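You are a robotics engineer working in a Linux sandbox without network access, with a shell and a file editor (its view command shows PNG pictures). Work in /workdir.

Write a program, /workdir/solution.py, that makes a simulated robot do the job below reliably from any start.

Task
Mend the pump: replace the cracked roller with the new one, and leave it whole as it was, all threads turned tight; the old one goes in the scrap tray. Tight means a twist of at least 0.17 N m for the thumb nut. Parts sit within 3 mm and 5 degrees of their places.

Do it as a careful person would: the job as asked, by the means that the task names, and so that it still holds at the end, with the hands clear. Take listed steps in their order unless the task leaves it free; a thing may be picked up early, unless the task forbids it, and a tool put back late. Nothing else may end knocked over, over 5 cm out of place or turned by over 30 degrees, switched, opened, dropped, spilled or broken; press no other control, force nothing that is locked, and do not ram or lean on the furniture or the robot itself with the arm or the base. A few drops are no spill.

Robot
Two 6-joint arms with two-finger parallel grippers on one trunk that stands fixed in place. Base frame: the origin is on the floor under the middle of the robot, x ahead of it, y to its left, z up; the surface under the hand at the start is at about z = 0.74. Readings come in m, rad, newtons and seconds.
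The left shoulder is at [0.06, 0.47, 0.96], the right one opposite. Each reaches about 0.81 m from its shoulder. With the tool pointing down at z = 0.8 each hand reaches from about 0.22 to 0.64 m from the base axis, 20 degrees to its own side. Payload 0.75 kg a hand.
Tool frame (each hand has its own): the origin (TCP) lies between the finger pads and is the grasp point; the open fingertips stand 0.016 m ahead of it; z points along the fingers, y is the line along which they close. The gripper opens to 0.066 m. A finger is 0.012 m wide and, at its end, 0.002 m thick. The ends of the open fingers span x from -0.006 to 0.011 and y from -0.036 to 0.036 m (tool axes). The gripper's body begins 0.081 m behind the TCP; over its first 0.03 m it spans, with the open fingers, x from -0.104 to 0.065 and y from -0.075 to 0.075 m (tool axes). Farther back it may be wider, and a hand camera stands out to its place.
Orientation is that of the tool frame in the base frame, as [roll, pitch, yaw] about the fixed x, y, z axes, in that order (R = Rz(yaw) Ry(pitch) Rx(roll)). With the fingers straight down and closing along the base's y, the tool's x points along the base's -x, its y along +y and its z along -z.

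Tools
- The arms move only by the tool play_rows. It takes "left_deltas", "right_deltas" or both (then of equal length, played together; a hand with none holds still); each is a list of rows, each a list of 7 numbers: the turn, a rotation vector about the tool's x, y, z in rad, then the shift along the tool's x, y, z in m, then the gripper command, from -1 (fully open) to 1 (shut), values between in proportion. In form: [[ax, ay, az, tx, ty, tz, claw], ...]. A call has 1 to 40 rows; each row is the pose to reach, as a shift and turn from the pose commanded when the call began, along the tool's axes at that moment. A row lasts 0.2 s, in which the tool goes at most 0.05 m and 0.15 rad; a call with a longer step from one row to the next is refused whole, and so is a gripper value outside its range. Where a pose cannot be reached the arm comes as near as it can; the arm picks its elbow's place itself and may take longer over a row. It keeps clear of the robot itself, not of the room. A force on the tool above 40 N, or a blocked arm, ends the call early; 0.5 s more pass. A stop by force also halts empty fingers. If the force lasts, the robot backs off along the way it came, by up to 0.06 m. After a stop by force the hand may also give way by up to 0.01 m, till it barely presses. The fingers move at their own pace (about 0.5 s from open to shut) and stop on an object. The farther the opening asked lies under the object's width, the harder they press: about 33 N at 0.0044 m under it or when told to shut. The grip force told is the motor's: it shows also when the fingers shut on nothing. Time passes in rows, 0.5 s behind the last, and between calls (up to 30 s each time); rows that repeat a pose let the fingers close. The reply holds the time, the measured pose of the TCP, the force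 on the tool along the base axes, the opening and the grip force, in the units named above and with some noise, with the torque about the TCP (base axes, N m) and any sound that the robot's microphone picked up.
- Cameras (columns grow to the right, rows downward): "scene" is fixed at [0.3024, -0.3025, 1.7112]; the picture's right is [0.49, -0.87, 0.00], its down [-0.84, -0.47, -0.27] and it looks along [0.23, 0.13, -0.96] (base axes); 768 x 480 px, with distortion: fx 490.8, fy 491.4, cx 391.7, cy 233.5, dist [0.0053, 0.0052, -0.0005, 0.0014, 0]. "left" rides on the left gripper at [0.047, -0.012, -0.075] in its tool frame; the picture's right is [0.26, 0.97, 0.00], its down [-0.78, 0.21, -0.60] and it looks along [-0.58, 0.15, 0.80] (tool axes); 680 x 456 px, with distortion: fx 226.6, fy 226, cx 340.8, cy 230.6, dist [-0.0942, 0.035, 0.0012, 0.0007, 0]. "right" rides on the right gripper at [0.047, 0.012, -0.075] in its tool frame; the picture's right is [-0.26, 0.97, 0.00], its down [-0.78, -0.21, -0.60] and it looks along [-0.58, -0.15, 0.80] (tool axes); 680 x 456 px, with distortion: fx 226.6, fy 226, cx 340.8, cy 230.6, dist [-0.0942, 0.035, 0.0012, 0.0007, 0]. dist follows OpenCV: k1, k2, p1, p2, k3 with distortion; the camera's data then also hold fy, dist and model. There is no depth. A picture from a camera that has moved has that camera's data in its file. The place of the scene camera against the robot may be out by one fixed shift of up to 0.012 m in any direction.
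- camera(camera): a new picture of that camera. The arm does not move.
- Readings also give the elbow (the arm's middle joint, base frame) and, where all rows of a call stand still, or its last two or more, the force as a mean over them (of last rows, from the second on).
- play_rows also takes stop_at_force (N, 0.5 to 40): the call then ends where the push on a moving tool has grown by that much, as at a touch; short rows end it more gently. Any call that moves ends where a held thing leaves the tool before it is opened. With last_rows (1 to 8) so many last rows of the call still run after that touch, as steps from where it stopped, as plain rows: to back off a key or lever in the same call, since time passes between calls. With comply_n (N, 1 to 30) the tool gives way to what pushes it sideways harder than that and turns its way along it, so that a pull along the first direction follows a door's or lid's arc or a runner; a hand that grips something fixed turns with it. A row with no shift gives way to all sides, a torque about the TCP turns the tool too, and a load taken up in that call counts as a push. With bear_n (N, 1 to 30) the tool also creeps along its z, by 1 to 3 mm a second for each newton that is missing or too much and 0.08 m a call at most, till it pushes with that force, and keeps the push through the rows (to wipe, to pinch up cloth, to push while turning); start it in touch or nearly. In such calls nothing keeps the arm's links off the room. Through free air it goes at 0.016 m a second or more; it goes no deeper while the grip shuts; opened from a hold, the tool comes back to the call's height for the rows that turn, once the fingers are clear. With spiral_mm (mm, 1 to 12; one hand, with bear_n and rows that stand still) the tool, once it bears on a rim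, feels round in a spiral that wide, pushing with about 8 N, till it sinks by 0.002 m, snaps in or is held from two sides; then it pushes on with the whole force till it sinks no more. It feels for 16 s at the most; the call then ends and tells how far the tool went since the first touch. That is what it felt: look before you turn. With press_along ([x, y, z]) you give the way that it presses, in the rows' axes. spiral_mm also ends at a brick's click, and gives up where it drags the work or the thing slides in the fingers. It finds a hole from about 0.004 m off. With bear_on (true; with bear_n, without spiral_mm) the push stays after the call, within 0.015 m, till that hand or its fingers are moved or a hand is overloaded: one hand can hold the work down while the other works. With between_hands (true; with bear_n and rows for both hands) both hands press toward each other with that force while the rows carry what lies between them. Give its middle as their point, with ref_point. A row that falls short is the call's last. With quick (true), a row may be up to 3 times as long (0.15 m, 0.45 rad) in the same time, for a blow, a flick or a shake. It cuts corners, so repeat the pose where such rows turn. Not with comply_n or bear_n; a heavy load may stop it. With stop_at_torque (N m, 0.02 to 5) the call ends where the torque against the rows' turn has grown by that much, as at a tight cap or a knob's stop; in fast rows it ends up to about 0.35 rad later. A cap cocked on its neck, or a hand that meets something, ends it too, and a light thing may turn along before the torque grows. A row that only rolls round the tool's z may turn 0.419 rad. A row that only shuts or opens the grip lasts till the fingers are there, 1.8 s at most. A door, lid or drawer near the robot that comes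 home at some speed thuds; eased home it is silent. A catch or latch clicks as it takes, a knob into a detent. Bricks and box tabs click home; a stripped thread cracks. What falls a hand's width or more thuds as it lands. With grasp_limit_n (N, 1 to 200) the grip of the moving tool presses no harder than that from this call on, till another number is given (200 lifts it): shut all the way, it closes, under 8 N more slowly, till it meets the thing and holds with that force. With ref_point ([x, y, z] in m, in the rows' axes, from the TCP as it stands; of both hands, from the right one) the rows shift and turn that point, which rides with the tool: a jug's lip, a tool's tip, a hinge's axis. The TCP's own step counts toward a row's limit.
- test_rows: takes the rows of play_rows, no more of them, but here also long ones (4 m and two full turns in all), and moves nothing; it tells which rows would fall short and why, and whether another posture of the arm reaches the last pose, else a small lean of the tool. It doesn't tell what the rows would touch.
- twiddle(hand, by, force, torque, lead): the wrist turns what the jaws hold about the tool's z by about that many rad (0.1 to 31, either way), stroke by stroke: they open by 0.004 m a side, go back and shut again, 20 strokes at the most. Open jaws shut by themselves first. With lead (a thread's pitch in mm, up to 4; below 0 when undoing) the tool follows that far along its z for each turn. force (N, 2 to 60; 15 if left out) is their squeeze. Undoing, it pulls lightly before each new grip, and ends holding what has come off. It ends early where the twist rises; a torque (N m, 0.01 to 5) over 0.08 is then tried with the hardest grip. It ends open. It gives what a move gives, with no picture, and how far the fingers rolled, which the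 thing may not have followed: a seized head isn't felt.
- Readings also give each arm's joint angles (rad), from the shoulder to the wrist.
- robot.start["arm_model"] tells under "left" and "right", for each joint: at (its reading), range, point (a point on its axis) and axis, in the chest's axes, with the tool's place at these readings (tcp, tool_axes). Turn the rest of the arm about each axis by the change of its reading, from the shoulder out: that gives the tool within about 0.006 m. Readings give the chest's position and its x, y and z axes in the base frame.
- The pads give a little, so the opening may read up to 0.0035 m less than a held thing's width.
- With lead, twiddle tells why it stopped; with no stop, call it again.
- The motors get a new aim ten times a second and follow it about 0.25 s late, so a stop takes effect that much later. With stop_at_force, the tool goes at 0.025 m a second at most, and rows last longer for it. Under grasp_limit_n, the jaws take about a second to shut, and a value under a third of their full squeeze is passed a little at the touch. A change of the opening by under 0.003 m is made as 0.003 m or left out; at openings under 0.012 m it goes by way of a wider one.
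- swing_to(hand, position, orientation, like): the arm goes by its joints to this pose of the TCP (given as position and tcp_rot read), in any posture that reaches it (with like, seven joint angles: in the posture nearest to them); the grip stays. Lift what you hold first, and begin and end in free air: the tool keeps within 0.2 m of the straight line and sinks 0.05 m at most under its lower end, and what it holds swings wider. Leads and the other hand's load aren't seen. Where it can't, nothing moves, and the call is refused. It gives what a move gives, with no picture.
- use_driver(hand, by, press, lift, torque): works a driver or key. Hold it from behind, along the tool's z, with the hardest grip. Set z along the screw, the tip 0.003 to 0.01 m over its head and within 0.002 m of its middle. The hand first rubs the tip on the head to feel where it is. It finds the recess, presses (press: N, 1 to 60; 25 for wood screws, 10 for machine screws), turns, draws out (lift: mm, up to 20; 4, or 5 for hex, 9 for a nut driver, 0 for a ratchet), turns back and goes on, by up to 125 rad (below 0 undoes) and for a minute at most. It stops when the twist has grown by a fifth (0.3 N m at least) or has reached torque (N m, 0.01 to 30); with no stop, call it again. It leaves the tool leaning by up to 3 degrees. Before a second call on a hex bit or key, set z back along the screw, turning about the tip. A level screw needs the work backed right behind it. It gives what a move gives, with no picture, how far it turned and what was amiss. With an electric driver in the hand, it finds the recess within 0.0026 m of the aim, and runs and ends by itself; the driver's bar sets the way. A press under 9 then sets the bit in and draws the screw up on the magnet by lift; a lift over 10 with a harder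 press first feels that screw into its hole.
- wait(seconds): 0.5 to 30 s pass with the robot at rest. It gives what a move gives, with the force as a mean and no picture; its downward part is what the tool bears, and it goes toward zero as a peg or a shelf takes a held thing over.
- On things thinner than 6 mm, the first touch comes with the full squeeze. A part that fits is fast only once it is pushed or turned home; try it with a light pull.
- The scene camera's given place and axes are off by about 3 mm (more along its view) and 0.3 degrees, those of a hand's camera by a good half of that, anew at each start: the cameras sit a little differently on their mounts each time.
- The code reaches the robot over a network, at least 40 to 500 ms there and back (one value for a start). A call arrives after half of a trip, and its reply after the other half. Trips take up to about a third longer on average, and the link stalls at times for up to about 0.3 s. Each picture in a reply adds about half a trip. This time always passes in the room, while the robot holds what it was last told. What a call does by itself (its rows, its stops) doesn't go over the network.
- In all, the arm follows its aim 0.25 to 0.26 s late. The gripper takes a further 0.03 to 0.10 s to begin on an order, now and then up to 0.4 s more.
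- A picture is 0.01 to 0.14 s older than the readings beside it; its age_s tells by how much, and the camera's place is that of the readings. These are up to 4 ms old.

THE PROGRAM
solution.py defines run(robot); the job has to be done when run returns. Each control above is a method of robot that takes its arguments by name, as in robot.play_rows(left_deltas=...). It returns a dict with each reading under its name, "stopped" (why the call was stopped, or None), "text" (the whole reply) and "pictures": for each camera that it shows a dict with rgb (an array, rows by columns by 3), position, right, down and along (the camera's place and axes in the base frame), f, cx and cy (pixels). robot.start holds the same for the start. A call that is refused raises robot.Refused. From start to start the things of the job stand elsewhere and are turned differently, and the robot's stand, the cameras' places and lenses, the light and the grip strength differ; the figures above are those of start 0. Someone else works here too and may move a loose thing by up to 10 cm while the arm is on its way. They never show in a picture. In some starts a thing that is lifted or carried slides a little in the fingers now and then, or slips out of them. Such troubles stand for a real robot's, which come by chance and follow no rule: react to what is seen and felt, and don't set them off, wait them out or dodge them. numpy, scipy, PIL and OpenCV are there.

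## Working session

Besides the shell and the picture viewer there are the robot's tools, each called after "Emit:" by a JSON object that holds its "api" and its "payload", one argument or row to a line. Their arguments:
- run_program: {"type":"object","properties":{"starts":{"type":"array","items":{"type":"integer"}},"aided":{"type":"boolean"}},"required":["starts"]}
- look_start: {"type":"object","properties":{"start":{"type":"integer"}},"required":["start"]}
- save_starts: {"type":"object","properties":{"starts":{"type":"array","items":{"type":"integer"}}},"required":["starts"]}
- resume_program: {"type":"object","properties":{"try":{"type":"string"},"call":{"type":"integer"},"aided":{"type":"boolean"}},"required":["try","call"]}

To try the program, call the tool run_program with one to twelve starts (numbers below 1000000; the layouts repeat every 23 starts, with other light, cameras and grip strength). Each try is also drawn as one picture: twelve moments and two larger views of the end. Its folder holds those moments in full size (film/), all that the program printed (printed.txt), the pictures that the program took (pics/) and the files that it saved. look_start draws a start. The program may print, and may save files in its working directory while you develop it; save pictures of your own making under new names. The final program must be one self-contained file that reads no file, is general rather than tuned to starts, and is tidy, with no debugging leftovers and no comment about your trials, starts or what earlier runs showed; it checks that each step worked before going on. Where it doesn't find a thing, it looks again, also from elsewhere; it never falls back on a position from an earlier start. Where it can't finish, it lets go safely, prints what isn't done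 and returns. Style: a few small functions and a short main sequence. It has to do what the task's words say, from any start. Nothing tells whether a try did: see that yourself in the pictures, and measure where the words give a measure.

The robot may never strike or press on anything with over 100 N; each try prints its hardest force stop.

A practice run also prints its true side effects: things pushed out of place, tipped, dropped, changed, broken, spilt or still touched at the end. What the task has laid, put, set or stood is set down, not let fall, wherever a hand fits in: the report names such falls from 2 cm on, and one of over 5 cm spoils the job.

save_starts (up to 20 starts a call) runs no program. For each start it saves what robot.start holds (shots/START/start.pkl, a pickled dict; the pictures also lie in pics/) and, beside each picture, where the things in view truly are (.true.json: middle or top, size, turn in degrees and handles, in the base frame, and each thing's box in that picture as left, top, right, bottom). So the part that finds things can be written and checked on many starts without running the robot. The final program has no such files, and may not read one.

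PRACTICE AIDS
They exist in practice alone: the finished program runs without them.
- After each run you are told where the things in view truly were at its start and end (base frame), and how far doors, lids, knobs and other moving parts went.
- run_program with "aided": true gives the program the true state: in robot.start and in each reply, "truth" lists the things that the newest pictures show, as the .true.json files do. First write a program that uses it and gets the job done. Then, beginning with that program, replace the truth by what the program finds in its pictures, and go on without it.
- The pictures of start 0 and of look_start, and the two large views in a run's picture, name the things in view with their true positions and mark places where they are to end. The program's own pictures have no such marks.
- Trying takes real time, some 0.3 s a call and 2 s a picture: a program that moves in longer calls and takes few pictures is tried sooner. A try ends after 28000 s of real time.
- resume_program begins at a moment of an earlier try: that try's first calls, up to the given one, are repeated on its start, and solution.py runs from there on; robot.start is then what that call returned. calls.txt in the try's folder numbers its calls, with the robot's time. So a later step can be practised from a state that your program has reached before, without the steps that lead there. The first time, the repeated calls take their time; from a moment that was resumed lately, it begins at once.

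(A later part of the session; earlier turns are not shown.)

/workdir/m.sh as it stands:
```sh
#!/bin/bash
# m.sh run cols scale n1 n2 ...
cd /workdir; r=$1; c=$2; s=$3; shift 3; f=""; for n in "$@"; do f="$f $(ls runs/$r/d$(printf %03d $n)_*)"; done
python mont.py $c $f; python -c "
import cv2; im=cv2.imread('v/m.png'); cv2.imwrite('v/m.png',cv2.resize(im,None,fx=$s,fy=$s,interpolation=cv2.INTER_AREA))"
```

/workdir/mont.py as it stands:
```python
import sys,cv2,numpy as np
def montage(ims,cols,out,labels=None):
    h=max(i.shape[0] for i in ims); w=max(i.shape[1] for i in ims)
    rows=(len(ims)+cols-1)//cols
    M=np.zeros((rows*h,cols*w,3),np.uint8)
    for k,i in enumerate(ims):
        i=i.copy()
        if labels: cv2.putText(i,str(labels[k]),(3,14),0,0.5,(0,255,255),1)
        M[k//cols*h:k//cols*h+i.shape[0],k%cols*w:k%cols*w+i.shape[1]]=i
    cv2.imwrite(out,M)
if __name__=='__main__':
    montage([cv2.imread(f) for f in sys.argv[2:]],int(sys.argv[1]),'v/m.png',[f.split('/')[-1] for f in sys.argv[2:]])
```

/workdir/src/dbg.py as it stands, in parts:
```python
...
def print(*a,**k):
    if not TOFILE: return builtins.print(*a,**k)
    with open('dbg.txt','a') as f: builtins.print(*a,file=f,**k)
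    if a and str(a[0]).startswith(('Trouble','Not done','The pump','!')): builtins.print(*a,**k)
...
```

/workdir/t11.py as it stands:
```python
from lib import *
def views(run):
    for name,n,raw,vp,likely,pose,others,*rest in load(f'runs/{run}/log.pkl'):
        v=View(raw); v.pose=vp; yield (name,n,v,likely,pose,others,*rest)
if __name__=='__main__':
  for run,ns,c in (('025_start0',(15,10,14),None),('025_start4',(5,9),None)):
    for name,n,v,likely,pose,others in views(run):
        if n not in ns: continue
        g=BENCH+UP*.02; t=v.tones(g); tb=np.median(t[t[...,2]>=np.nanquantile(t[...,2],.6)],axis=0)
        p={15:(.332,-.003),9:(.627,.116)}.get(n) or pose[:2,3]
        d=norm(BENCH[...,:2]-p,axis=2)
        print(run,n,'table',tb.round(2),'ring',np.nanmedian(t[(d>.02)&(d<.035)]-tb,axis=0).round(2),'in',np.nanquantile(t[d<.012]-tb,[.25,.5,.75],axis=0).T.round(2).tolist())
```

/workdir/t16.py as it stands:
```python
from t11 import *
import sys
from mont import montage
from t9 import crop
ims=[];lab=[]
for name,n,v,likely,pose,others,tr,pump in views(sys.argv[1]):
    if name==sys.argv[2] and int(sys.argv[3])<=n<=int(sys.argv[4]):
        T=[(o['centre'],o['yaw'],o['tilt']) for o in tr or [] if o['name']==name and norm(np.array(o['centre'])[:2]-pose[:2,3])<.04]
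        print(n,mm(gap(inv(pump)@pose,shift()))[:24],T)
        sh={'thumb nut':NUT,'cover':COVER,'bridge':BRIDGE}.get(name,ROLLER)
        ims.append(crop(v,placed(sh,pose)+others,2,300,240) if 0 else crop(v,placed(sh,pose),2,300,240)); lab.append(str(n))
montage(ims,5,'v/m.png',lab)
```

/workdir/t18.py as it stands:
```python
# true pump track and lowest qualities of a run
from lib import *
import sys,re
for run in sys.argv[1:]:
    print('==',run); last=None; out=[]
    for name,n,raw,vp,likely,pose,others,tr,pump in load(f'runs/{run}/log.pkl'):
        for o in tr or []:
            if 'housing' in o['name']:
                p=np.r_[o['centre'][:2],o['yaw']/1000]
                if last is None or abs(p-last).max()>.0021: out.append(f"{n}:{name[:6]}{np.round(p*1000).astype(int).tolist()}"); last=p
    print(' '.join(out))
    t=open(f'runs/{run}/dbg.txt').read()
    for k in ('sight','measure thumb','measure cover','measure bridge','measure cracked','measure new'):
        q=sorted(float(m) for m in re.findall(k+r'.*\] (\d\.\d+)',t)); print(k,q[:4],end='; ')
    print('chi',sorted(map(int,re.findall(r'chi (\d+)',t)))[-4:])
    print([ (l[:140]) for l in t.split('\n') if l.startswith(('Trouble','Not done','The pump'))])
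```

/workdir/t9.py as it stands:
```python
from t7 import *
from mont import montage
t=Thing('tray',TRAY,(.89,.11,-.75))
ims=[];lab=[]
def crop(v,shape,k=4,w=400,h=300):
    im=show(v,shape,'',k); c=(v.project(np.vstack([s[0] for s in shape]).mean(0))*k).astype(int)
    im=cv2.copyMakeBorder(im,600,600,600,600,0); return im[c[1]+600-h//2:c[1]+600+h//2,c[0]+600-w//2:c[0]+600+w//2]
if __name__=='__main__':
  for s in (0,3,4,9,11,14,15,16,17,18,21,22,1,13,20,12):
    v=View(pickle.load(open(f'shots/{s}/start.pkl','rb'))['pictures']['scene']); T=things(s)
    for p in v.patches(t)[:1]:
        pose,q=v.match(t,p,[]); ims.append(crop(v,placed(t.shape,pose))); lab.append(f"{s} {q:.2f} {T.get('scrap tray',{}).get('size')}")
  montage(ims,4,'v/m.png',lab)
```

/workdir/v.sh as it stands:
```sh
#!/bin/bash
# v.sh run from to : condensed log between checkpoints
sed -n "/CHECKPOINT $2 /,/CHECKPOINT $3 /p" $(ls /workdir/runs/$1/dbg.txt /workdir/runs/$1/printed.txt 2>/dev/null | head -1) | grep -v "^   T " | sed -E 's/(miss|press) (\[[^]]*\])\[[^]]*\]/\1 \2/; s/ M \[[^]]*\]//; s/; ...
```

Emit:
{"api": "run_program", "payload": {
  "starts": [230,231,232,234,235,236,238,239,240,241,242,243],
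  "aided": true
}}

```text
start 230: the program ran to its end; ended at 1049 s after 539 calls; force stops 0; side effects: none; picture: runs/037_start230/film.png
truly, at the start (base frame, m): dosing pump housing middle [0.529, -0.137, 0.801], turned -117.0 degrees; pump roller middle [0.542, -0.125, 0.82], turned -117.0 degrees; new roller middle [0.587, 0.147, 0.762], turned 110.0 degrees; roller bridge middle [0.534, -0.14, 0.84], turned -117.0 degrees; pump cover middle [0.534, -0.14, 0.841], turned -117.0 degrees; thumb nut middle [0.562, -0.086, 0.86], turned -117.0 degrees; thumb nut middle [0.506, -0.194, 0.86], turned -117.0 degrees; cracked roller middle [0.526, -0.155, 0.82], turned -117.0 degrees; scrap tray top [0.516, -0.374, 0.744], turned -91.0 degrees; scrap tray middle [0.516, -0.374, 0.752], turned -91.0 degrees; doser spares board middle [0.546, 0.141, 0.75], turned -78.0 degrees; doser leaflet middle [0.778, -0.152, 0.873], turned -86.0 degrees
truly, at the end (base frame, m): dosing pump housing middle [0.526, -0.135, 0.801], turned -115.0 degrees; pump roller middle [0.539, -0.123, 0.82], turned -115.0 degrees; new roller middle [0.524, -0.154, 0.82], turned 78.0 degrees; roller bridge middle [0.531, -0.139, 0.84], turned -115.0 degrees; pump cover middle [0.532, -0.138, 0.841], turned -115.0 degrees; thumb nut middle [0.557, -0.083, 0.86], turned 1.0 degrees; thumb nut middle [0.506, -0.193, 0.86], turned 12.0 degrees; cracked roller middle [0.519, -0.371, 0.758], turned -160.0 degrees; scrap tray top [0.516, -0.374, 0.744], turned -91.0 degrees; scrap tray middle [0.516, -0.374, 0.752], turned -91.0 degrees
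The pump is mended.

start 231: the program ran to its end; ended at 1027 s after 469 calls; force stops 0; side effects: none; picture: runs/037_start231/film.png
truly, at the start (base frame, m): dosing pump housing middle [0.429, 0.052, 0.801], turned -135.0 degrees; pump roller middle [0.445, 0.06, 0.82], turned -135.0 degrees; new roller middle [0.603, 0.219, 0.751], turned 87.0 degrees; roller bridge middle [0.433, 0.048, 0.84], turned -135.0 degrees; pump cover middle [0.433, 0.048, 0.841], turned -135.0 degrees; thumb nut middle [0.476, 0.091, 0.86], turned -135.0 degrees; thumb nut middle [0.39, 0.005, 0.86], turned -135.0 degrees; cracked roller middle [0.421, 0.036, 0.82], turned -135.0 degrees; scrap tray top [0.525, -0.239, 0.744], turned -85.0 degrees; scrap tray middle [0.525, -0.239, 0.752], turned -85.0 degrees; doser spares board middle [0.531, 0.244, 0.75], turned -90.0 degrees
truly, at the end (base frame, m): dosing pump housing middle [0.425, 0.053, 0.801], turned -137.0 degrees; pump roller middle [0.442, 0.061, 0.82], turned -137.0 degrees; new roller middle [0.417, 0.037, 0.82], turned -120.0 degrees; roller bridge middle [0.43, 0.048, 0.84], turned -137.0 degrees; pump cover middle [0.43, 0.048, 0.841], turned -137.0 degrees; thumb nut middle [0.385, 0.007, 0.86], turned -30.0 degrees; thumb nut middle [0.474, 0.091, 0.86], turned -38.0 degrees; cracked roller middle [0.529, -0.242, 0.758], turned -112.0 degrees; scrap tray top [0.525, -0.239, 0.744], turned -85.0 degrees; scrap tray middle [0.525, -0.239, 0.752], turned -85.0 degrees; doser spares board middle [0.531, 0.244, 0.75], turned -90.0 degrees
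Trouble: the thumb nut is not where it should be.
The pump is mended.

start 232: the program ran to its end; ended at 484 s after 227 calls; force stops 2, the hardest at 40 N; side effects: dp nut0 on the floor; dp pump is still touched; picture: runs/037_start232/film.png
truly, at the start (base frame, m): dosing pump housing middle [0.507, -0.104, 0.801], turned -118.0 degrees; pump roller middle [0.521, -0.091, 0.82], turned -118.0 degrees; new roller middle [0.471, 0.215, 0.751], turned -119.0 degrees; roller bridge middle [0.513, -0.107, 0.84], turned -118.0 degrees; pump cover middle [0.513, -0.107, 0.841], turned -118.0 degrees; thumb nut middle [0.541, -0.053, 0.86], turned -118.0 degrees; thumb nut middle [0.484, -0.16, 0.86], turned -118.0 degrees; cracked roller middle [0.505, -0.122, 0.82], turned -118.0 degrees; scrap tray top [0.51, -0.39, 0.744], turned -107.0 degrees; scrap tray middle [0.51, -0.39, 0.752], turned -107.0 degrees; doser spares board middle [0.536, 0.158, 0.75], turned -95.0 degrees
truly, at the end (base frame, m): dosing pump housing middle [0.502, -0.103, 0.803], turned -114.0 degrees; pump roller middle [0.514, -0.09, 0.822], turned -114.0 degrees; new roller middle [0.322, -0.004, 0.754], turned -109.0 degrees; roller bridge middle [0.507, -0.106, 0.842], turned -114.0 degrees; pump cover middle [0.507, -0.106, 0.843], turned -114.0 degrees; thumb nut middle [0.482, -0.162, 0.86], turned -114.0 degrees; cracked roller middle [0.501, -0.121, 0.821], turned -114.0 degrees; scrap tray top [0.51, -0.39, 0.744], turned -107.0 degrees; doser spares board middle [0.536, 0.158, 0.75], turned -95.0 degrees; doser leaflet middle [0.789, -0.097, 0.873], turned -88.0 degrees; scrap tray middle [0.51, -0.39, 0.752], turned -107.0 degrees
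Trouble: the thumb nut is not where it should be.
Trouble: the fingers lost the thumb nut.
Trouble: the fingers lost the thumb nut.
Trouble: stopped in row 9 (right hand): the force on the tool passed its limit at 40 N (the readings are from after the stop); the commanded pose is now the measured one.
Not done: take off the thumb nut; take off the thumb nut; take off the cover; take off the bridge; tell which roller is cracked; put it in the scrap tray; mount the new roller; mount the bridge; mount the cover; set a thumb nut on; turn it tight; set a thumb nut on; turn it tight; check the scrap tray.

start 234: the program ran to its end; ended at 1106 s after 460 calls; force stops 0; side effects: none; picture: runs/037_start234/film.png
truly, at the start (base frame, m): dosing pump housing middle [0.455, -0.143, 0.801], turned -126.0 degrees; pump roller middle [0.47, -0.132, 0.82], turned -126.0 degrees; new roller middle [0.636, 0.119, 0.751], turned -94.0 degrees; roller bridge middle [0.46, -0.146, 0.84], turned -126.0 degrees; pump cover middle [0.46, -0.146, 0.841], turned -126.0 degrees; thumb nut middle [0.496, -0.097, 0.86], turned -126.0 degrees; thumb nut middle [0.425, -0.196, 0.86], turned -126.0 degrees; cracked roller middle [0.45, -0.16, 0.82], turned -126.0 degrees; scrap tray top [0.629, -0.381, 0.744], turned -110.0 degrees; doser spares board middle [0.568, 0.155, 0.75], turned -93.0 degrees; scrap tray middle [0.629, -0.381, 0.752], turned -110.0 degrees
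truly, at the end (base frame, m): dosing pump housing middle [0.455, -0.144, 0.801], turned -126.0 degrees; pump roller middle [0.47, -0.134, 0.82], turned -126.0 degrees; new roller middle [0.45, -0.161, 0.82], turned 157.0 degrees; roller bridge middle [0.46, -0.147, 0.84], turned -127.0 degrees; pump cover middle [0.46, -0.147, 0.841], turned -126.0 degrees; thumb nut middle [0.496, -0.098, 0.86], turned -64.0 degrees; thumb nut middle [0.423, -0.197, 0.86], turned -52.0 degrees; cracked roller middle [0.632, -0.381, 0.758], turned -163.0 degrees; scrap tray top [0.63, -0.381, 0.744], turned -110.0 degrees; scrap tray middle [0.63, -0.381, 0.752], turned -110.0 degrees
The pump is mended.

start 235: the program ran to its end; ended at 1336 s after 602 calls; force stops 1, the hardest at 40 N; side effects: none; picture: runs/037_start235/film.png
truly, at the start (base frame, m): dosing pump housing middle [0.456, -0.063, 0.801], turned -145.0 degrees; pump roller middle [0.474, -0.058, 0.82], turned -145.0 degrees; new roller middle [0.585, 0.178, 0.762], turned 48.0 degrees; roller bridge middle [0.46, -0.068, 0.84], turned -145.0 degrees; pump cover middle [0.46, -0.068, 0.841], turned -145.0 degrees; thumb nut middle [0.51, -0.033, 0.86], turned -145.0 degrees; thumb nut middle [0.41, -0.103, 0.86], turned -145.0 degrees; cracked roller middle [0.445, -0.078, 0.82], turned -145.0 degrees; scrap tray top [0.57, -0.377, 0.744], turned -107.0 degrees; doser spares board middle [0.552, 0.147, 0.75], turned -73.0 degrees
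truly, at the end (base frame, m): dosing pump housing middle [0.457, -0.065, 0.801], turned -147.0 degrees; pump roller middle [0.474, -0.061, 0.82], turned -147.0 degrees; new roller middle [0.446, -0.079, 0.82], turned -15.0 degrees; roller bridge middle [0.46, -0.07, 0.84], turned -147.0 degrees; pump cover middle [0.461, -0.07, 0.841], turned -147.0 degrees; thumb nut middle [0.512, -0.037, 0.86], turned -34.0 degrees; thumb nut middle [0.409, -0.103, 0.86], turned -46.0 degrees; cracked roller middle [0.574, -0.374, 0.758], turned -178.0 degrees; scrap tray top [0.57, -0.377, 0.744], turned -107.0 degrees; scrap tray middle [0.57, -0.377, 0.752], turned -107.0 degrees
The pump is mended.

start 236: the program ran to its end; ended at 1095 s after 580 calls; force stops 0; side effects: none; picture: runs/037_start236/film.png
truly, at the start (base frame, m): dosing pump housing middle [0.465, -0.069, 0.801], turned -140.0 degrees; pump roller middle [0.482, -0.062, 0.82], turned -140.0 degrees; new roller middle [0.537, 0.207, 0.751], turned 11.0 degrees; roller bridge middle [0.468, -0.073, 0.84], turned -140.0 degrees; pump cover middle [0.468, -0.073, 0.841], turned -140.0 degrees; thumb nut middle [0.515, -0.034, 0.86], turned -140.0 degrees; thumb nut middle [0.422, -0.113, 0.86], turned -140.0 degrees; cracked roller middle [0.455, -0.084, 0.82], turned -140.0 degrees; scrap tray top [0.62, -0.39, 0.744], turned -99.0 degrees; doser spares board middle [0.587, 0.131, 0.75], turned -86.0 degrees
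truly, at the end (base frame, m): dosing pump housing middle [0.465, -0.068, 0.801], turned -139.0 degrees; pump roller middle [0.481, -0.062, 0.82], turned -140.0 degrees; new roller middle [0.456, -0.084, 0.82], turned -55.0 degrees; roller bridge middle [0.469, -0.073, 0.84], turned -140.0 degrees; pump cover middle [0.468, -0.073, 0.841], turned -140.0 degrees; thumb nut middle [0.515, -0.033, 0.86], turned -18.0 degrees; thumb nut middle [0.422, -0.112, 0.86], turned -17.0 degrees; cracked roller middle [0.621, -0.386, 0.758], turned -175.0 degrees; scrap tray top [0.62, -0.39, 0.744], turned -99.0 degrees; scrap tray middle [0.62, -0.39, 0.752], turned -99.0 degrees
The pump is mended.

start 238: the program ran to its end; ended at 1332 s after 570 calls; force stops 0; side effects: none; picture: runs/037_start238/film.png
truly, at the start (base frame, m): dosing pump housing middle [0.46, -0.059, 0.801], turned -83.0 degrees; pump roller middle [0.463, -0.041, 0.82], turned -83.0 degrees; new roller middle [0.564, 0.263, 0.751], turned -10.0 degrees; roller bridge middle [0.466, -0.058, 0.84], turned -83.0 degrees; pump cover middle [0.466, -0.058, 0.841], turned -83.0 degrees; thumb nut middle [0.458, 0.002, 0.86], turned -83.0 degrees; thumb nut middle [0.473, -0.119, 0.86], turned -83.0 degrees; cracked roller middle [0.468, -0.075, 0.82], turned -83.0 degrees; scrap tray top [0.546, -0.304, 0.744], turned -87.0 degrees; doser spares board middle [0.549, 0.196, 0.75], turned -97.0 degrees; scrap tray middle [0.546, -0.304, 0.752], turned -87.0 degrees
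truly, at the end (base frame, m): dosing pump housing middle [0.459, -0.058, 0.801], turned -83.0 degrees; pump roller middle [0.462, -0.04, 0.82], turned -83.0 degrees; new roller middle [0.467, -0.074, 0.82], turned 126.0 degrees; roller bridge middle [0.465, -0.056, 0.84], turned -83.0 degrees; pump cover middle [0.465, -0.056, 0.841], turned -83.0 degrees; thumb nut middle [0.457, 0.004, 0.86], turned 53.0 degrees; thumb nut middle [0.472, -0.117, 0.86], turned 29.0 degrees; cracked roller middle [0.55, -0.304, 0.758], turned -152.0 degrees; scrap tray top [0.546, -0.304, 0.744], turned -87.0 degrees; scrap tray middle [0.546, -0.304, 0.752], turned -87.0 degrees; doser spares board middle [0.549, 0.196, 0.75], turned -97.0 degrees
Trouble: something is in the fingers' way.
The pump is mended.

start 239: the program ran to its end; ended at 440 s after 222 calls; force stops 3, the hardest at 40 N; side effects: none; picture: runs/037_start239/film.png
truly, at the start (base frame, m): dosing pump housing middle [0.457, -0.086, 0.801], turned -63.0 degrees; pump roller middle [0.454, -0.068, 0.82], turned -63.0 degrees; new roller middle [0.581, 0.268, 0.751], turned -175.0 degrees; roller bridge middle [0.462, -0.084, 0.84], turned -63.0 degrees; pump cover middle [0.462, -0.084, 0.841], turned -63.0 degrees; thumb nut middle [0.434, -0.029, 0.86], turned -63.0 degrees; thumb nut middle [0.49, -0.138, 0.86], turned -63.0 degrees; cracked roller middle [0.47, -0.099, 0.82], turned -63.0 degrees; scrap tray top [0.575, -0.302, 0.744], turned -66.0 degrees
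truly, at the end (base frame, m): dosing pump housing middle [0.455, -0.087, 0.801], turned -62.0 degrees; pump roller middle [0.452, -0.069, 0.82], turned -65.0 degrees; new roller middle [0.285, 0.005, 0.754], turned -124.0 degrees; roller bridge middle [0.46, -0.084, 0.84], turned -62.0 degrees; pump cover middle [0.463, -0.083, 0.847], turned -62.0 degrees; thumb nut middle [0.306, -0.203, 0.749], turned 78.0 degrees; thumb nut middle [0.354, -0.265, 0.749], turned 63.0 degrees; cracked roller middle [0.468, -0.1, 0.82], turned -62.0 degrees; scrap tray top [0.575, -0.302, 0.744], turned -66.0 degrees; scrap tray middle [0.575, -0.302, 0.752], turned -66.0 degrees; doser spares board middle [0.581, 0.193, 0.75], turned -92.0 degrees
Trouble: stopped in row 6 (right hand): the held thing left the tool; the commanded pose is now the measured one.
Trouble: stopped in row 5 (right hand): the force on the tool passed its limit at 40 N (the readings are from after the stop); the commanded pose is now the measured one.
Trouble: stopped in row 6 (right hand): the force on the tool passed its limit at 40 N (the readings are from after the stop); the commanded pose is now the measured one.
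Trouble: stopped in row 6 (right hand): the force on the tool passed its limit at 40 N (the readings are from after the stop); the commanded pose is now the measured one.
Not done: take off the cover; take off the bridge; tell which roller is cracked; put it in the scrap tray; mount the new roller; mount the bridge; mount the cover; set a thumb nut on; turn it tight; set a thumb nut on; turn it tight; check the scrap tray.

start 240: the program ran to its end; ended at 943 s after 413 calls; force stops 0; side effects: none; picture: runs/037_start240/film.png
truly, at the start (base frame, m): dosing pump housing middle [0.417, 0.053, 0.801], turned -144.0 degrees; pump roller middle [0.434, 0.058, 0.82], turned -144.0 degrees; new roller middle [0.553, 0.267, 0.762], turned 52.0 degrees; roller bridge middle [0.421, 0.048, 0.84], turned -144.0 degrees; pump cover middle [0.421, 0.048, 0.841], turned -144.0 degrees; thumb nut middle [0.47, 0.084, 0.86], turned -144.0 degrees; thumb nut middle [0.371, 0.012, 0.86], turned -144.0 degrees; cracked roller middle [0.407, 0.038, 0.82], turned -144.0 degrees; scrap tray top [0.497, -0.268, 0.744], turned -87.0 degrees; doser spares board middle [0.501, 0.236, 0.75], turned -108.0 degrees; scrap tray middle [0.497, -0.268, 0.752], turned -87.0 degrees
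truly, at the end (base frame, m): dosing pump housing middle [0.417, 0.055, 0.801], turned -142.0 degrees; pump roller middle [0.434, 0.061, 0.82], turned -142.0 degrees; new roller middle [0.407, 0.04, 0.82], turned 104.0 degrees; roller bridge middle [0.421, 0.05, 0.84], turned -142.0 degrees; pump cover middle [0.421, 0.049, 0.841], turned -142.0 degrees; thumb nut middle [0.468, 0.088, 0.86], turned -27.0 degrees; thumb nut middle [0.373, 0.012, 0.86], turned -35.0 degrees; cracked roller middle [0.502, -0.269, 0.758], turned 87.0 degrees; scrap tray top [0.497, -0.268, 0.744], turned -87.0 degrees; scrap tray middle [0.497, -0.268, 0.752], turned -87.0 degrees; doser spares board middle [0.501, 0.236, 0.75], turned -108.0 degrees
The pump is mended.

start 241: the program ran to its end; ended at 1202 s after 633 calls; force stops 1, the hardest at 40 N; side effects: none; picture: runs/037_start241/film.png
truly, at the start (base frame, m): dosing pump housing middle [0.503, -0.094, 0.801], turned -123.0 degrees; pump roller middle [0.518, -0.083, 0.82], turned -123.0 degrees; new roller middle [0.589, 0.212, 0.751], turned -156.0 degrees; roller bridge middle [0.508, -0.098, 0.84], turned -123.0 degrees; pump cover middle [0.508, -0.098, 0.841], turned -123.0 degrees; thumb nut middle [0.541, -0.046, 0.86], turned -123.0 degrees; thumb nut middle [0.475, -0.149, 0.86], turned -123.0 degrees; cracked roller middle [0.499, -0.112, 0.82], turned -123.0 degrees; scrap tray top [0.546, -0.308, 0.744], turned -90.0 degrees; doser spares board middle [0.633, 0.147, 0.75], turned -60.0 degrees; scrap tray middle [0.546, -0.308, 0.752], turned -90.0 degrees
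truly, at the end (base frame, m): dosing pump housing middle [0.502, -0.093, 0.801], turned -120.0 degrees; pump roller middle [0.516, -0.081, 0.82], turned -121.0 degrees; new roller middle [0.498, -0.11, 0.82], turned 158.0 degrees; roller bridge middle [0.506, -0.096, 0.84], turned -121.0 degrees; pump cover middle [0.506, -0.095, 0.841], turned -120.0 degrees; thumb nut middle [0.538, -0.043, 0.86], turned 54.0 degrees; thumb nut middle [0.476, -0.148, 0.86], turned -19.0 degrees; cracked roller middle [0.549, -0.306, 0.758], turned -149.0 degrees; scrap tray top [0.546, -0.308, 0.744], turned -90.0 degrees; scrap tray middle [0.546, -0.308, 0.752], turned -90.0 degrees
Trouble: stopped in row 5 (right hand): the force on the tool passed its limit at 40 N (the readings are from after the stop); the commanded pose is now the measured one.
The pump is mended.

start 242: the program ran to its end; ended at 1967 s after 870 calls; force stops 13, the hardest at 40 N; side effects: none; picture: runs/037_start242/film.png
truly, at the start (base frame, m): dosing pump housing middle [0.526, -0.102, 0.801], turned -117.0 degrees; pump roller middle [0.539, -0.09, 0.82], turned -117.0 degrees; new roller middle [0.474, 0.146, 0.762], turned -66.0 degrees; roller bridge middle [0.531, -0.105, 0.84], turned -117.0 degrees; pump cover middle [0.531, -0.105, 0.841], turned -117.0 degrees; thumb nut middle [0.558, -0.051, 0.86], turned -117.0 degrees; thumb nut middle [0.504, -0.16, 0.86], turned -117.0 degrees; cracked roller middle [0.523, -0.12, 0.82], turned -117.0 degrees; scrap tray top [0.509, -0.358, 0.744], turned -94.0 degrees; scrap tray middle [0.509, -0.358, 0.752], turned -94.0 degrees; doser spares board middle [0.51, 0.17, 0.75], turned -72.0 degrees
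truly, at the end (base frame, m): dosing pump housing middle [0.523, -0.099, 0.801], turned -115.0 degrees; pump roller middle [0.535, -0.086, 0.82], turned -113.0 degrees; new roller middle [0.521, -0.117, 0.82], turned -93.0 degrees; roller bridge middle [0.528, -0.102, 0.84], turned -115.0 degrees; pump cover middle [0.528, -0.102, 0.841], turned -115.0 degrees; thumb nut middle [0.503, -0.157, 0.86], turned 22.0 degrees; thumb nut middle [0.554, -0.046, 0.86], turned -20.0 degrees; cracked roller middle [0.511, -0.354, 0.758], turned -161.0 degrees; scrap tray top [0.509, -0.358, 0.744], turned -94.0 degrees; scrap tray middle [0.509, -0.358, 0.752], turned -94.0 degrees; doser spares board middle [0.51, 0.17, 0.75], turned -72.0 degrees
Trouble: the cover does not come free.
Trouble: the new roller does not go onto its seat.
Trouble: the thumb nut is not where it should be.
The pump is mended.

start 243: the program ran to its end; ended at 993 s after 499 calls; force stops 0; side effects: none; picture: runs/037_start243/film.png
truly, at the start (base frame, m): dosing pump housing middle [0.464, -0.068, 0.801], turned -52.0 degrees; pump roller middle [0.458, -0.051, 0.82], turned -52.0 degrees; new roller middle [0.496, 0.188, 0.762], turned -161.0 degrees; roller bridge middle [0.469, -0.064, 0.84], turned -52.0 degrees; pump cover middle [0.469, -0.064, 0.841], turned -52.0 degrees; thumb nut middle [0.431, -0.016, 0.86], turned -52.0 degrees; thumb nut middle [0.507, -0.112, 0.86], turned -52.0 degrees; cracked roller middle [0.48, -0.078, 0.82], turned -52.0 degrees; scrap tray top [0.5, -0.299, 0.744], turned -117.0 degrees; doser spares board middle [0.522, 0.214, 0.75], turned -81.0 degrees; scrap tray middle [0.5, -0.299, 0.752], turned -117.0 degrees
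truly, at the end (base frame, m): dosing pump housing middle [0.454, -0.071, 0.801], turned -45.0 degrees; pump roller middle [0.446, -0.054, 0.82], turned -45.0 degrees; new roller middle [0.47, -0.078, 0.82], turned -126.0 degrees; roller bridge middle [0.458, -0.066, 0.84], turned -45.0 degrees; pump cover middle [0.458, -0.066, 0.841], turned -45.0 degrees; thumb nut middle [0.414, -0.023, 0.86], turned 83.0 degrees; thumb nut middle [0.501, -0.109, 0.86], turned 49.0 degrees; cracked roller middle [0.503, -0.299, 0.758], turned -146.0 degrees; scrap tray top [0.5, -0.299, 0.744], turned -117.0 degrees; scrap tray middle [0.5, -0.299, 0.752], turned -117.0 degrees; doser spares board middle [0.522, 0.214, 0.75], turned -81.0 degrees
The pump is mended.
```

```bash
cd /workdir; ./v.sh 037_start232 2 3 | cut -c1-200 | sed -E 's/ measure thumb nut/ M/; s/ gf [0-9.]*//' | tail -62; python t18.py 037_start232
```

```text
[(0.864, -47.0)]
 M [0.1 0.1 0.5][0. -0.1 -0.1] 0.89 [-0.3 -1.2 -5.8] [-0.3 -1.2 -5.8] [2.3 2.1 3.4] [-0.2 -0.2 3.1]
stroke -0.74 twist 0.04 t 306.1 p [551.2 -53.2 860. ] op 0.024 F [0.8 0.1 -0.2]
[(0.864, 38.0)]
 M [-0.2 -0. -0.1][0. -0.1 0.1] 0.68 [1.7 0.9 2.3]
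stroke -0.74 twist 0.09 t 312.5 p [551. -53.9 862.2] op 0.0238 F [-1.6 -1.8 0.6]
[(0.865, 120.0)]
 M [0.2 -0.2 0.3][-0. -0.1 0.1] 0.85 [0.6 -2.6 -6.3] [0.6 -2.6 -6.3] [3.4 2.3 5.9] [1.8 1.9 6. ] [2.7 2.4 3.6] [0.7 1.1 0.1]
stroke -0.74 twist -0.02 t 325.3 p [550.9 -52.8 864.5] op 0.024 F [-17.9 -10.2 -2.8]
[(0.865, -155.0)]
 M [-0.2 0.1 0.4][0. -0.1 0.1] 0.83 [1.2 0.2 -2.5]
stroke -0.74 twist 0.00 t 331.8 p [551. -54.1 869.2] op 0.024 F [-0.9 -0.9 -0.5]
[(0.865, -67.0)]
 M [0. 0.1 0.3][0.1 -0.1 0. ] 0.79 [1. 0.2 -2.3]
stroke -0.74 twist 0.03 t 338.2 p [550.8 -51.1 870.6] op 0.024 F [11.4 7.5 -0.3]
[(0.865, 9.0)]
 M [-0.8 0.4 0.4][0. -0.2 0.1] 0.87 [0.4 0.1 -4. ] [0.4 0.1 -4. ] [-0.4 -0.3 -2. ]
stroke -0.74 twist -0.02 t 346.4 p [550.7 -50.8 867.1] op 0.0244 F [-15.4 -10.1 -0.4]
[(0.866, 95.0)]
 M [0.4 -0. 0.3][-0. -0.1 -0.1] 0.87 [1.1 0.1 1.2]
stroke -0.55 twist 0.01 t 352.3 p [550.5 -52.5 864. ] op 0.024 F [5.5 4.1 0. ]
[(0.866, -178.0)]
 M [-0.2 -0.2 0.3][-0.1 -0.1 0.1] 0.88 [0.7 -0.1 -0.5]
stroke -0.55 twist -0.04 t 358.5 p [550.1 -52. 868.7] op 0.0242 F [-14.3 -11.5 -4. ]
[(0.866, -118.0)]
 M [-0.1 -0.1 -0. ][-0. -0.2 -0.1] 0.89 [1.7 0.5 -0.6]
stroke -0.55 twist -0.01 t 364.5 p [549.9 -52.9 868.4] op 0.024 F [-9.9 -7.8 0. ]
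[(0.866, -50.0)]
 M [-0.3 -0.2 -0.1][0.1 -0.1 -0.1] 0.89 [1.2 0.8 2.7]
stroke -0.55 twist -0.06 t 370.7 p [549.8 -52.6 866.8] op 0.0244 F [-12.9 -11.2 -3.9]
[(0.866, 14.0)]
 sight [7.3 -4.4 -0.6][-0. 0.1 -3.4] 0.88 chi 111
PUMP [523.7 -104.6 740. ][0. 0. 63.6]
 M [-12.5 -16. 0.8][3.6 0. -0.9] 0.36
Trouble: the thumb nut is not where it should be.
trouble t 375.3 p [549.3 -51.4 904.4] op 0.0382 F [8.8 7.1 0.5]
 find pump 4 0.31 [681.4 642. 742.5][0. 0. 165.4]
 find pump 3 0.37 [722.3 8.1 739.4][0. -0. 138.2]
 find pump 1 0.33 [743.1 625.3 739.6][0. -0. 140.3]
 find pump 0 0 0
 find pump 2 0.92 [523.7 -104.3 739.7][0.2 -0.5 63.9]
PUMP [523.7 -104.3 740. ][0. 0. 63.9]
 sight [-0.1 0.8 -0.5][0.1 0.2 0.4] 0.88 chi 1 [0.8 -0.9 -24.9] [0.6 0.6 0.3]
 M [-15.2 -14.2 1.7][-4.4 -0.9 -0.3] 0.29 [1.2 -0.6 -1.3]
stroke -0.40 twist 0.03 t 429.1 p [549.1 -49.8 868.3] op 0.0 F [-3.4 -1.7 -0.1]
[]
Trouble: the fingers lost the thumb nut.
trouble t 429.1 p [549.1 -49.8 868.3] op 0.0 F [-3.4 -1.7 -0.1]
 find pump 4 0.33 [680.7 642.2 742.4][0. 0. 164.7]
 find pump 3 0.46 [721.8 -3.3 739.5][0. -0. 130.]
 find pump 1 0.35 [755.1 637.3 737.9][0. 0. 91.4]
 find pump 2 0.94 [523.4 -104. 739.7][0.2 -0.4 63.8]
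PUMP [523.4 -104. 740. ][0. 0. 63.8]
 sight [-0.3 0.4 0.1][0. 0.1 0.1] 0.96 chi 0 [3.1 -0.5 -21. ] [-1.9 -1.1 -5.5] [0.8 0.1 4.6] [1. 0.9 3.4] [0.1 0.4 -2.8] [-0.8 -0.3 1.1]
 M [10.7 -10.7 1.8][0.2 -2.9 -0. ] 0.35 [1.7 1.5 3.9]
stroke -0.40 twist -0.02 t 480.5 p [548.8 -51.4 861.6] op 0.0052 F [1.1 1.5 -0.3]
[]
Trouble: the fingers lost the thumb nut.
trouble t 480.5 p [548.8 -51.4 861.6] op 0.0052 F [1.1 1.5 -0.3]
Trouble: stopped in row 9 (right hand): the force on the tool passed its limit at 40 N (the readings are from after the stop).
trouble t 482.9 p [547.3 -53. 863.9] op 0.0052 F [9.6 7.7 -1.2] ['stops so far: 1, the hardest at 40 N', 'stopped in row 9 (right hand): the force on the tool passed its limit at 40 N (the rea
Not done: take off the thumb nut; take off the thumb nut; take off the cover; take off the bridge; tell which roller is cracked; put it in the scrap tray; mount the new roller; mount the bridge; mount
== 037_start232
3:find p[507, -104, -118] 29:thumb [504, -102, -116]
sight [0.88, 0.88, 0.94, 0.95]; measure thumb [0.29, 0.35, 0.36, 0.68]; measure cover []; measure bridge []; measure cracked []; measure new [0.71, 0.77, 0.77, 0.78]; chi [6, 7, 7, 111]
['Trouble: the thumb nut is not where it should be.', 'Trouble: the fingers lost the thumb nut.', 'Trouble: the fingers lost the thumb nut.', 'Trouble: stopped in row 9 (right hand): the force on the tool passed its limit at 40 N (the readings are from after the stop); the commanded', 'Not done: take off the thumb nut; take off the thumb nut; take off the cover; take off the bridge; tell which roller is cracked; put it in t']
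```

```bash
cd /workdir && ./v.sh 037_start239 4 5 | cut -c1-200; grep "T pump cover" runs/037_start239/dbg.txt | sed -E 's/.*(T pump cover[^;]*).*/\1/'
```

```text
== CHECKPOINT 4 call 173 t 348.7
 sight [0.3 -0. -0.2][-0.1 0.2 -0. ] 0.97 chi 0 [-1.9 0. -23.7] [0.4 0.3 2.1]
gripped t 358.5 p [469.3 -79. 854. ] op 0.0112 F [2. 1.3 0.1] gf 33.0
 measure cover [-0.3 -0. 0. ][-0.1 -0.1 0.2] 0.41
Trouble: stopped in row 6 (right hand): the held thing left the tool.
trouble t 362.9 p [467.9 -84.5 929.9] op 0.0 F [-18.1 -17.2 -5.8] gf 22.6 ['stopped in row 6 (right hand): the held thing left the tool']
 find pump 2 0.87 [468. -79.2 742.8][0. -0. 117.5]
PUMP [468. -79.2 740. ][0. 0. -62.5]
 sight [-1.6 -0.5 0.1][-0.1 0.1 0.3] 0.96 chi 5 [4.2 -0.3 -25.5] [0.9 -0.8 -11.8] [0.4 -1. -11.6] [0.5 -0.8 -11.5] [0.5 -0.8 -11.4] [0.5 -0.8 -11.4] [0.5 -0.7 -11.3] [0.5 -0.7 -11.3]
Trouble: stopped in row 5 (right hand): the force on the tool passed its limit at 40 N (the readings are from after the stop).
trouble t 392.0 p [467.4 -78.2 867.7] op 0.0238 F [8.4 10. 8.6] gf 0.1 ['stops so far: 1, the hardest at 40 N', 'stopped in row 5 (right hand): the force on the tool passed its limit at 40 N (the read
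 find pump 2 0.89 [468.1 -79.3 743. ][0. -0. 117.5]
PUMP [468.1 -79.3 740. ][0. 0. -62.5]
 sight [-0.4 -0.3 0.3][0. -0. 0.1] 0.99 chi 0 [2.6 2.7 -10.6]
Trouble: stopped in row 6 (right hand): the force on the tool passed its limit at 40 N (the readings are from after the stop).
trouble t 412.0 p [466. -81.6 866.6] op 0.023 F [7.3 6.8 9.6] gf 0.1 ['stops so far: 2, the hardest at 40 N', 'stopped in row 6 (right hand): the force on the tool passed its limit at 40 N (the readin
 find pump 2 0.9 [468.1 -79.3 743. ][0. -0. 117.5]
PUMP [468.1 -79.3 740. ][0. 0. -62.5]
 sight [0.1 0.3 -0.1][0. -0.1 0. ] 0.98 chi 0 [1.9 -0.4 -11.8]
Trouble: stopped in row 6 (right hand): the force on the tool passed its limit at 40 N (the readings are from after the stop).
trouble t 431.3 p [466.9 -78.2 867.6] op 0.0238 F [3. 3.1 7.9] gf 0.0 ['stops so far: 3, the hardest at 40 N', 'stopped in row 6 (right hand): the force on the tool passed its limit at 40 N (the readi
Not done: take off the cover; take off the bridge; tell which roller is cracked; put it in the scrap tray; mount the new roller; mount the bridge; mount the cover; set a thumb nut on; turn it tight; s
T pump cover [0.461, -0.084, 0.856] -62.0 39
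T pump cover [0.464, -0.083, 0.85] -62.0 25
T pump cover [0.464, -0.083, 0.85] -62.0 25
T pump cover [0.464, -0.083, 0.85] -62.0 25
```

```bash
cd /workdir && ls runs/037_start232 | grep -E "^d0(3[5-9]|4[0-5])" | tr '\n' ' '; python t16.py 037_start232 "thumb nut" 33 41; ls runs/037_start232/film
```

```text
d035_thu.jpg d036_thu.jpg d037_thu.jpg d038_thu.jpg d039_thu.jpg d040_thu.jpg d041_thu.jpg d042_thu.jpg d043_thu.jpg d044_thu.jpg d045_thu.jpg 33 [ 61.    6.9 113.8][  0. [([0.536, -0.05, 0.862], 176.0, 0)]
34 [ 60.8   6.9 114.1][  0. [([0.536, -0.05, 0.862], -95.0, 0)]
35 [ 61.1   7.  114.3][ -0. [([0.536, -0.05, 0.862], -15.0, 0)]
36 [ 60.7   7.2 114.3][ -0. [([0.536, -0.05, 0.862], 71.0, 0)]
37 [ 61.    7.2 114.8][ -0. [([0.536, -0.05, 0.863], 159.0, 0)]
38 [ 60.9   8.  114.7][ -0. [([0.535, -0.05, 0.863], -110.0, 0)]
39 [ 60.9   7.9 115.3][ -0. [([0.535, -0.05, 0.863], -24.0, 0)]
40 [ 60.9   8.1 115.5][ -0. [([0.535, -0.05, 0.863], 57.0, 0)]
41 [ 61.    8.2 115.6][ -0. [([0.535, -0.049, 0.864], 142.0, 0)]
00_0s.png
01_28s.png
02_54s.png
03_74s.png
04_108s.png
05_147s.png
06_201s.png
07_251s.png
08_315s.png
09_376s.png
10_436s.png
11_484s.png
```

View /workdir/v/m.png

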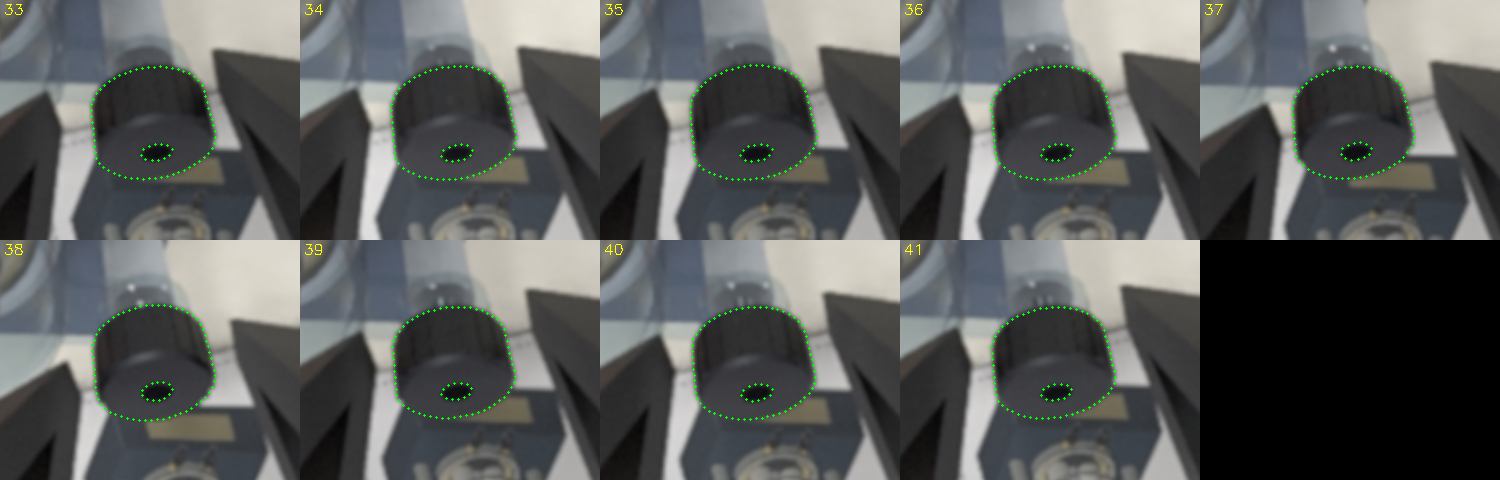

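```bash
cd /workdir && python t16.py 037_start232 "thumb nut" 48 53; cp v/m.png v/m2.png; ./m.sh 037_start232 2 0.55 51 52; python - <<'E'
import cv2,numpy as np
a=cv2.imread('v/m2.png');b=cv2.imread('v/m.png'); w=max(a.shape[1],b.shape[1]); p=lambda x:cv2.copyMakeBorder(x,0,0,0,w-x.shape[1],0)
cv2.imwrite('v/m.png',np.vstack([p(a),p(b)]))
E
python - <<'E'
from t11 import *
for name,n,v,likely,pose,others,tr,pump in views('037_start232'):
    if n in (51,52,53): print(n,[(o['name'],o['centre'],o['yaw'],o['tilt']) for o in tr if 'nut' in o['name'] or 'hous' in o['name']])
E
```

```text
48 [ 60.9   8.5 117.3][  0. [([0.535, -0.049, 0.865], 9.0, 0)]
49 [ 60.9   9.4 117.7][ -0. [([0.534, -0.049, 0.866], 95.0, 0)]
50 [ 61.1   9.  118. ][ -0. [([0.534, -0.049, 0.866], -178.0, 0)]
51 [ 60.8   9.1 118.3][ -0. [([0.534, -0.049, 0.866], -118.0, 0)]
52 [ 60.7   9.2 118.3][ -0. [([0.534, -0.049, 0.866], -50.0, 0)]
53 [ 60.4   9.4 118.2][  0. [([0.534, -0.049, 0.866], 14.0, 0)]
51 [('dosing pump housing', [0.503, -0.102, 0.801], -115.0, 0), ('thumb nut', [0.534, -0.049, 0.866], -118.0, 0), ('thumb nut', [0.483, -0.16, 0.86], -115.0, 0)]
52 [('dosing pump housing', [0.503, -0.102, 0.801], -115.0, 0), ('thumb nut', [0.534, -0.049, 0.866], -50.0, 0), ('thumb nut', [0.483, -0.16, 0.86], -115.0, 0)]
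53 [('dosing pump housing', [0.503, -0.102, 0.801], -115.0, 0), ('thumb nut', [0.534, -0.049, 0.866], 14.0, 0), ('thumb nut', [0.483, -0.16, 0.86], -115.0, 0)]
```

View /workdir/v/m.png

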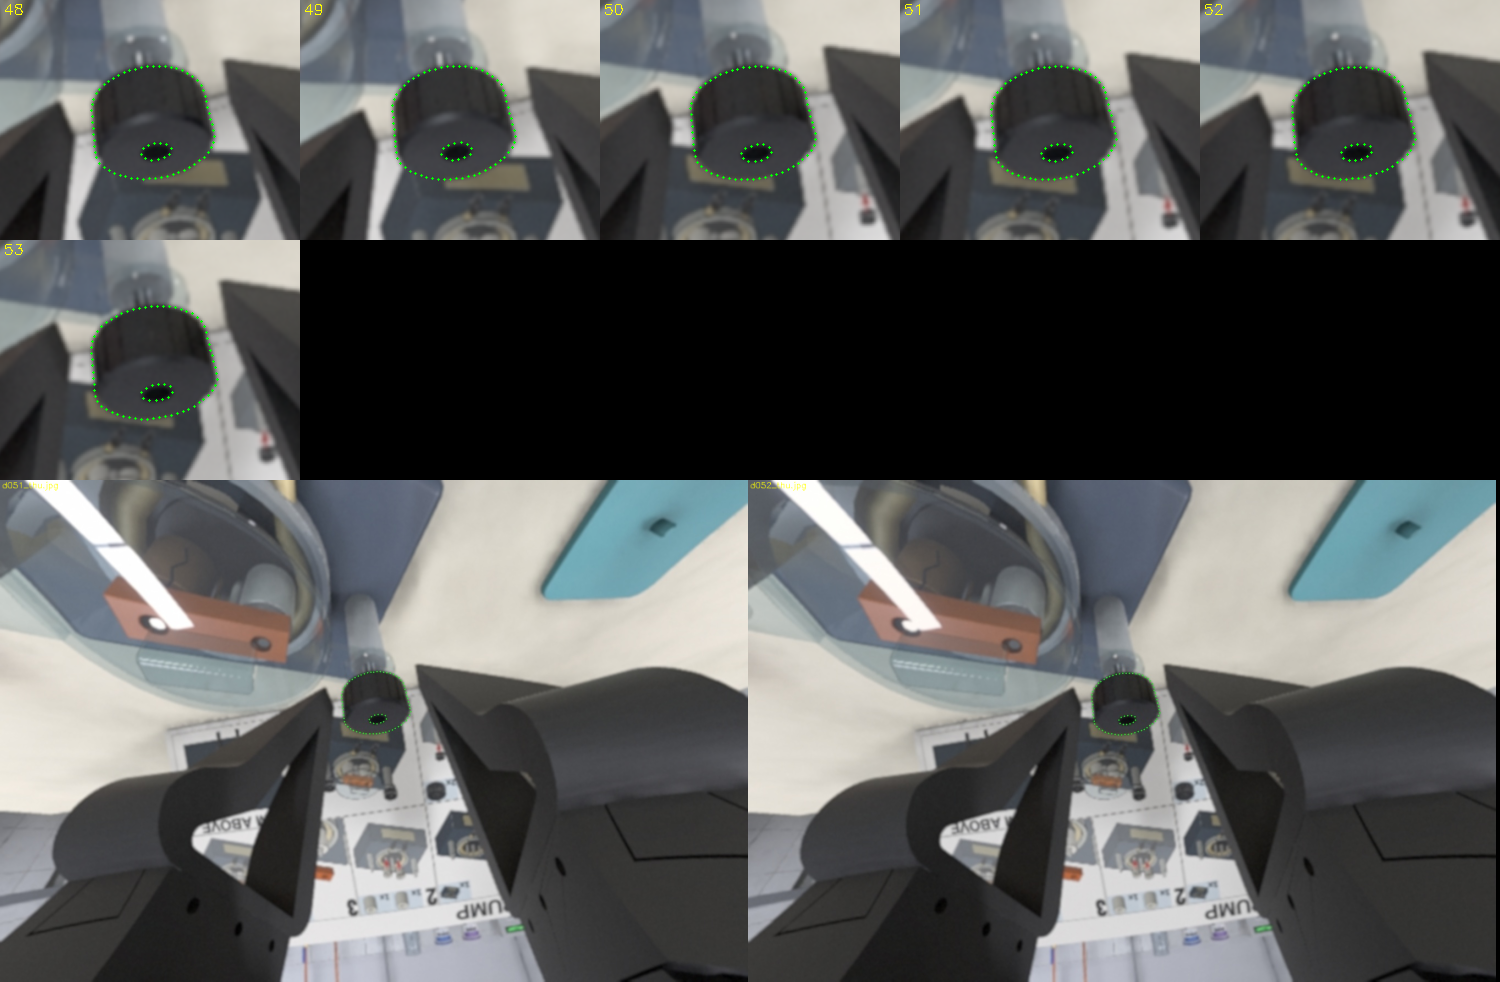

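```bash
cd /workdir && python - <<'E'
import cv2,numpy as np
a=cv2.imread('runs/037_start232/film/09_376s.png');b=cv2.imread('runs/037_start232/d054_thu.jpg'); b=cv2.resize(b,None,fx=.7,fy=.7); a=cv2.resize(a,None,fx=b.shape[0]/a.shape[0],fy=b.shape[0]/a.shape[0])
cv2.imwrite('v/m.png',np.hstack([a,b]))
from t11 import *
for name,n,v,likely,pose,others,tr,pump in views('037_start232'):
    if n in (54,55): print(n,[(o['name'],o['centre'],o['yaw'],o['tilt']) for o in tr if 'nut' in o['name'] or 'hous' in o['name']])
E
sed -n 172,182p runs/037_start232/calls.txt | tr '\n' ';'
```

```text
172 370.7 s play_rows;173 372.8 s play_rows;174 375.3 s play_rows;175 375.4 s camera;176 376.2 s camera;177 377.2 s play_rows;178 379.6 s play_rows;179 381.2 s play_rows;180 382.0 s swing_to;181 383.9 s swing_to;182 384.0 s camera;[ WARN:0@0.024] global loadsave.cpp:275 findDecoder imread_('runs/037_start232/d054_thu.jpg'): can't open/read file: check file path/integrity
Traceback (most recent call last):
  File "<stdin>", line 2, in <module>
cv2.error: OpenCV(4.12.0) /io/opencv/modules/imgproc/src/resize.cpp:4208: error: (-215:Assertion failed) !ssize.empty() in function 'resize'
```

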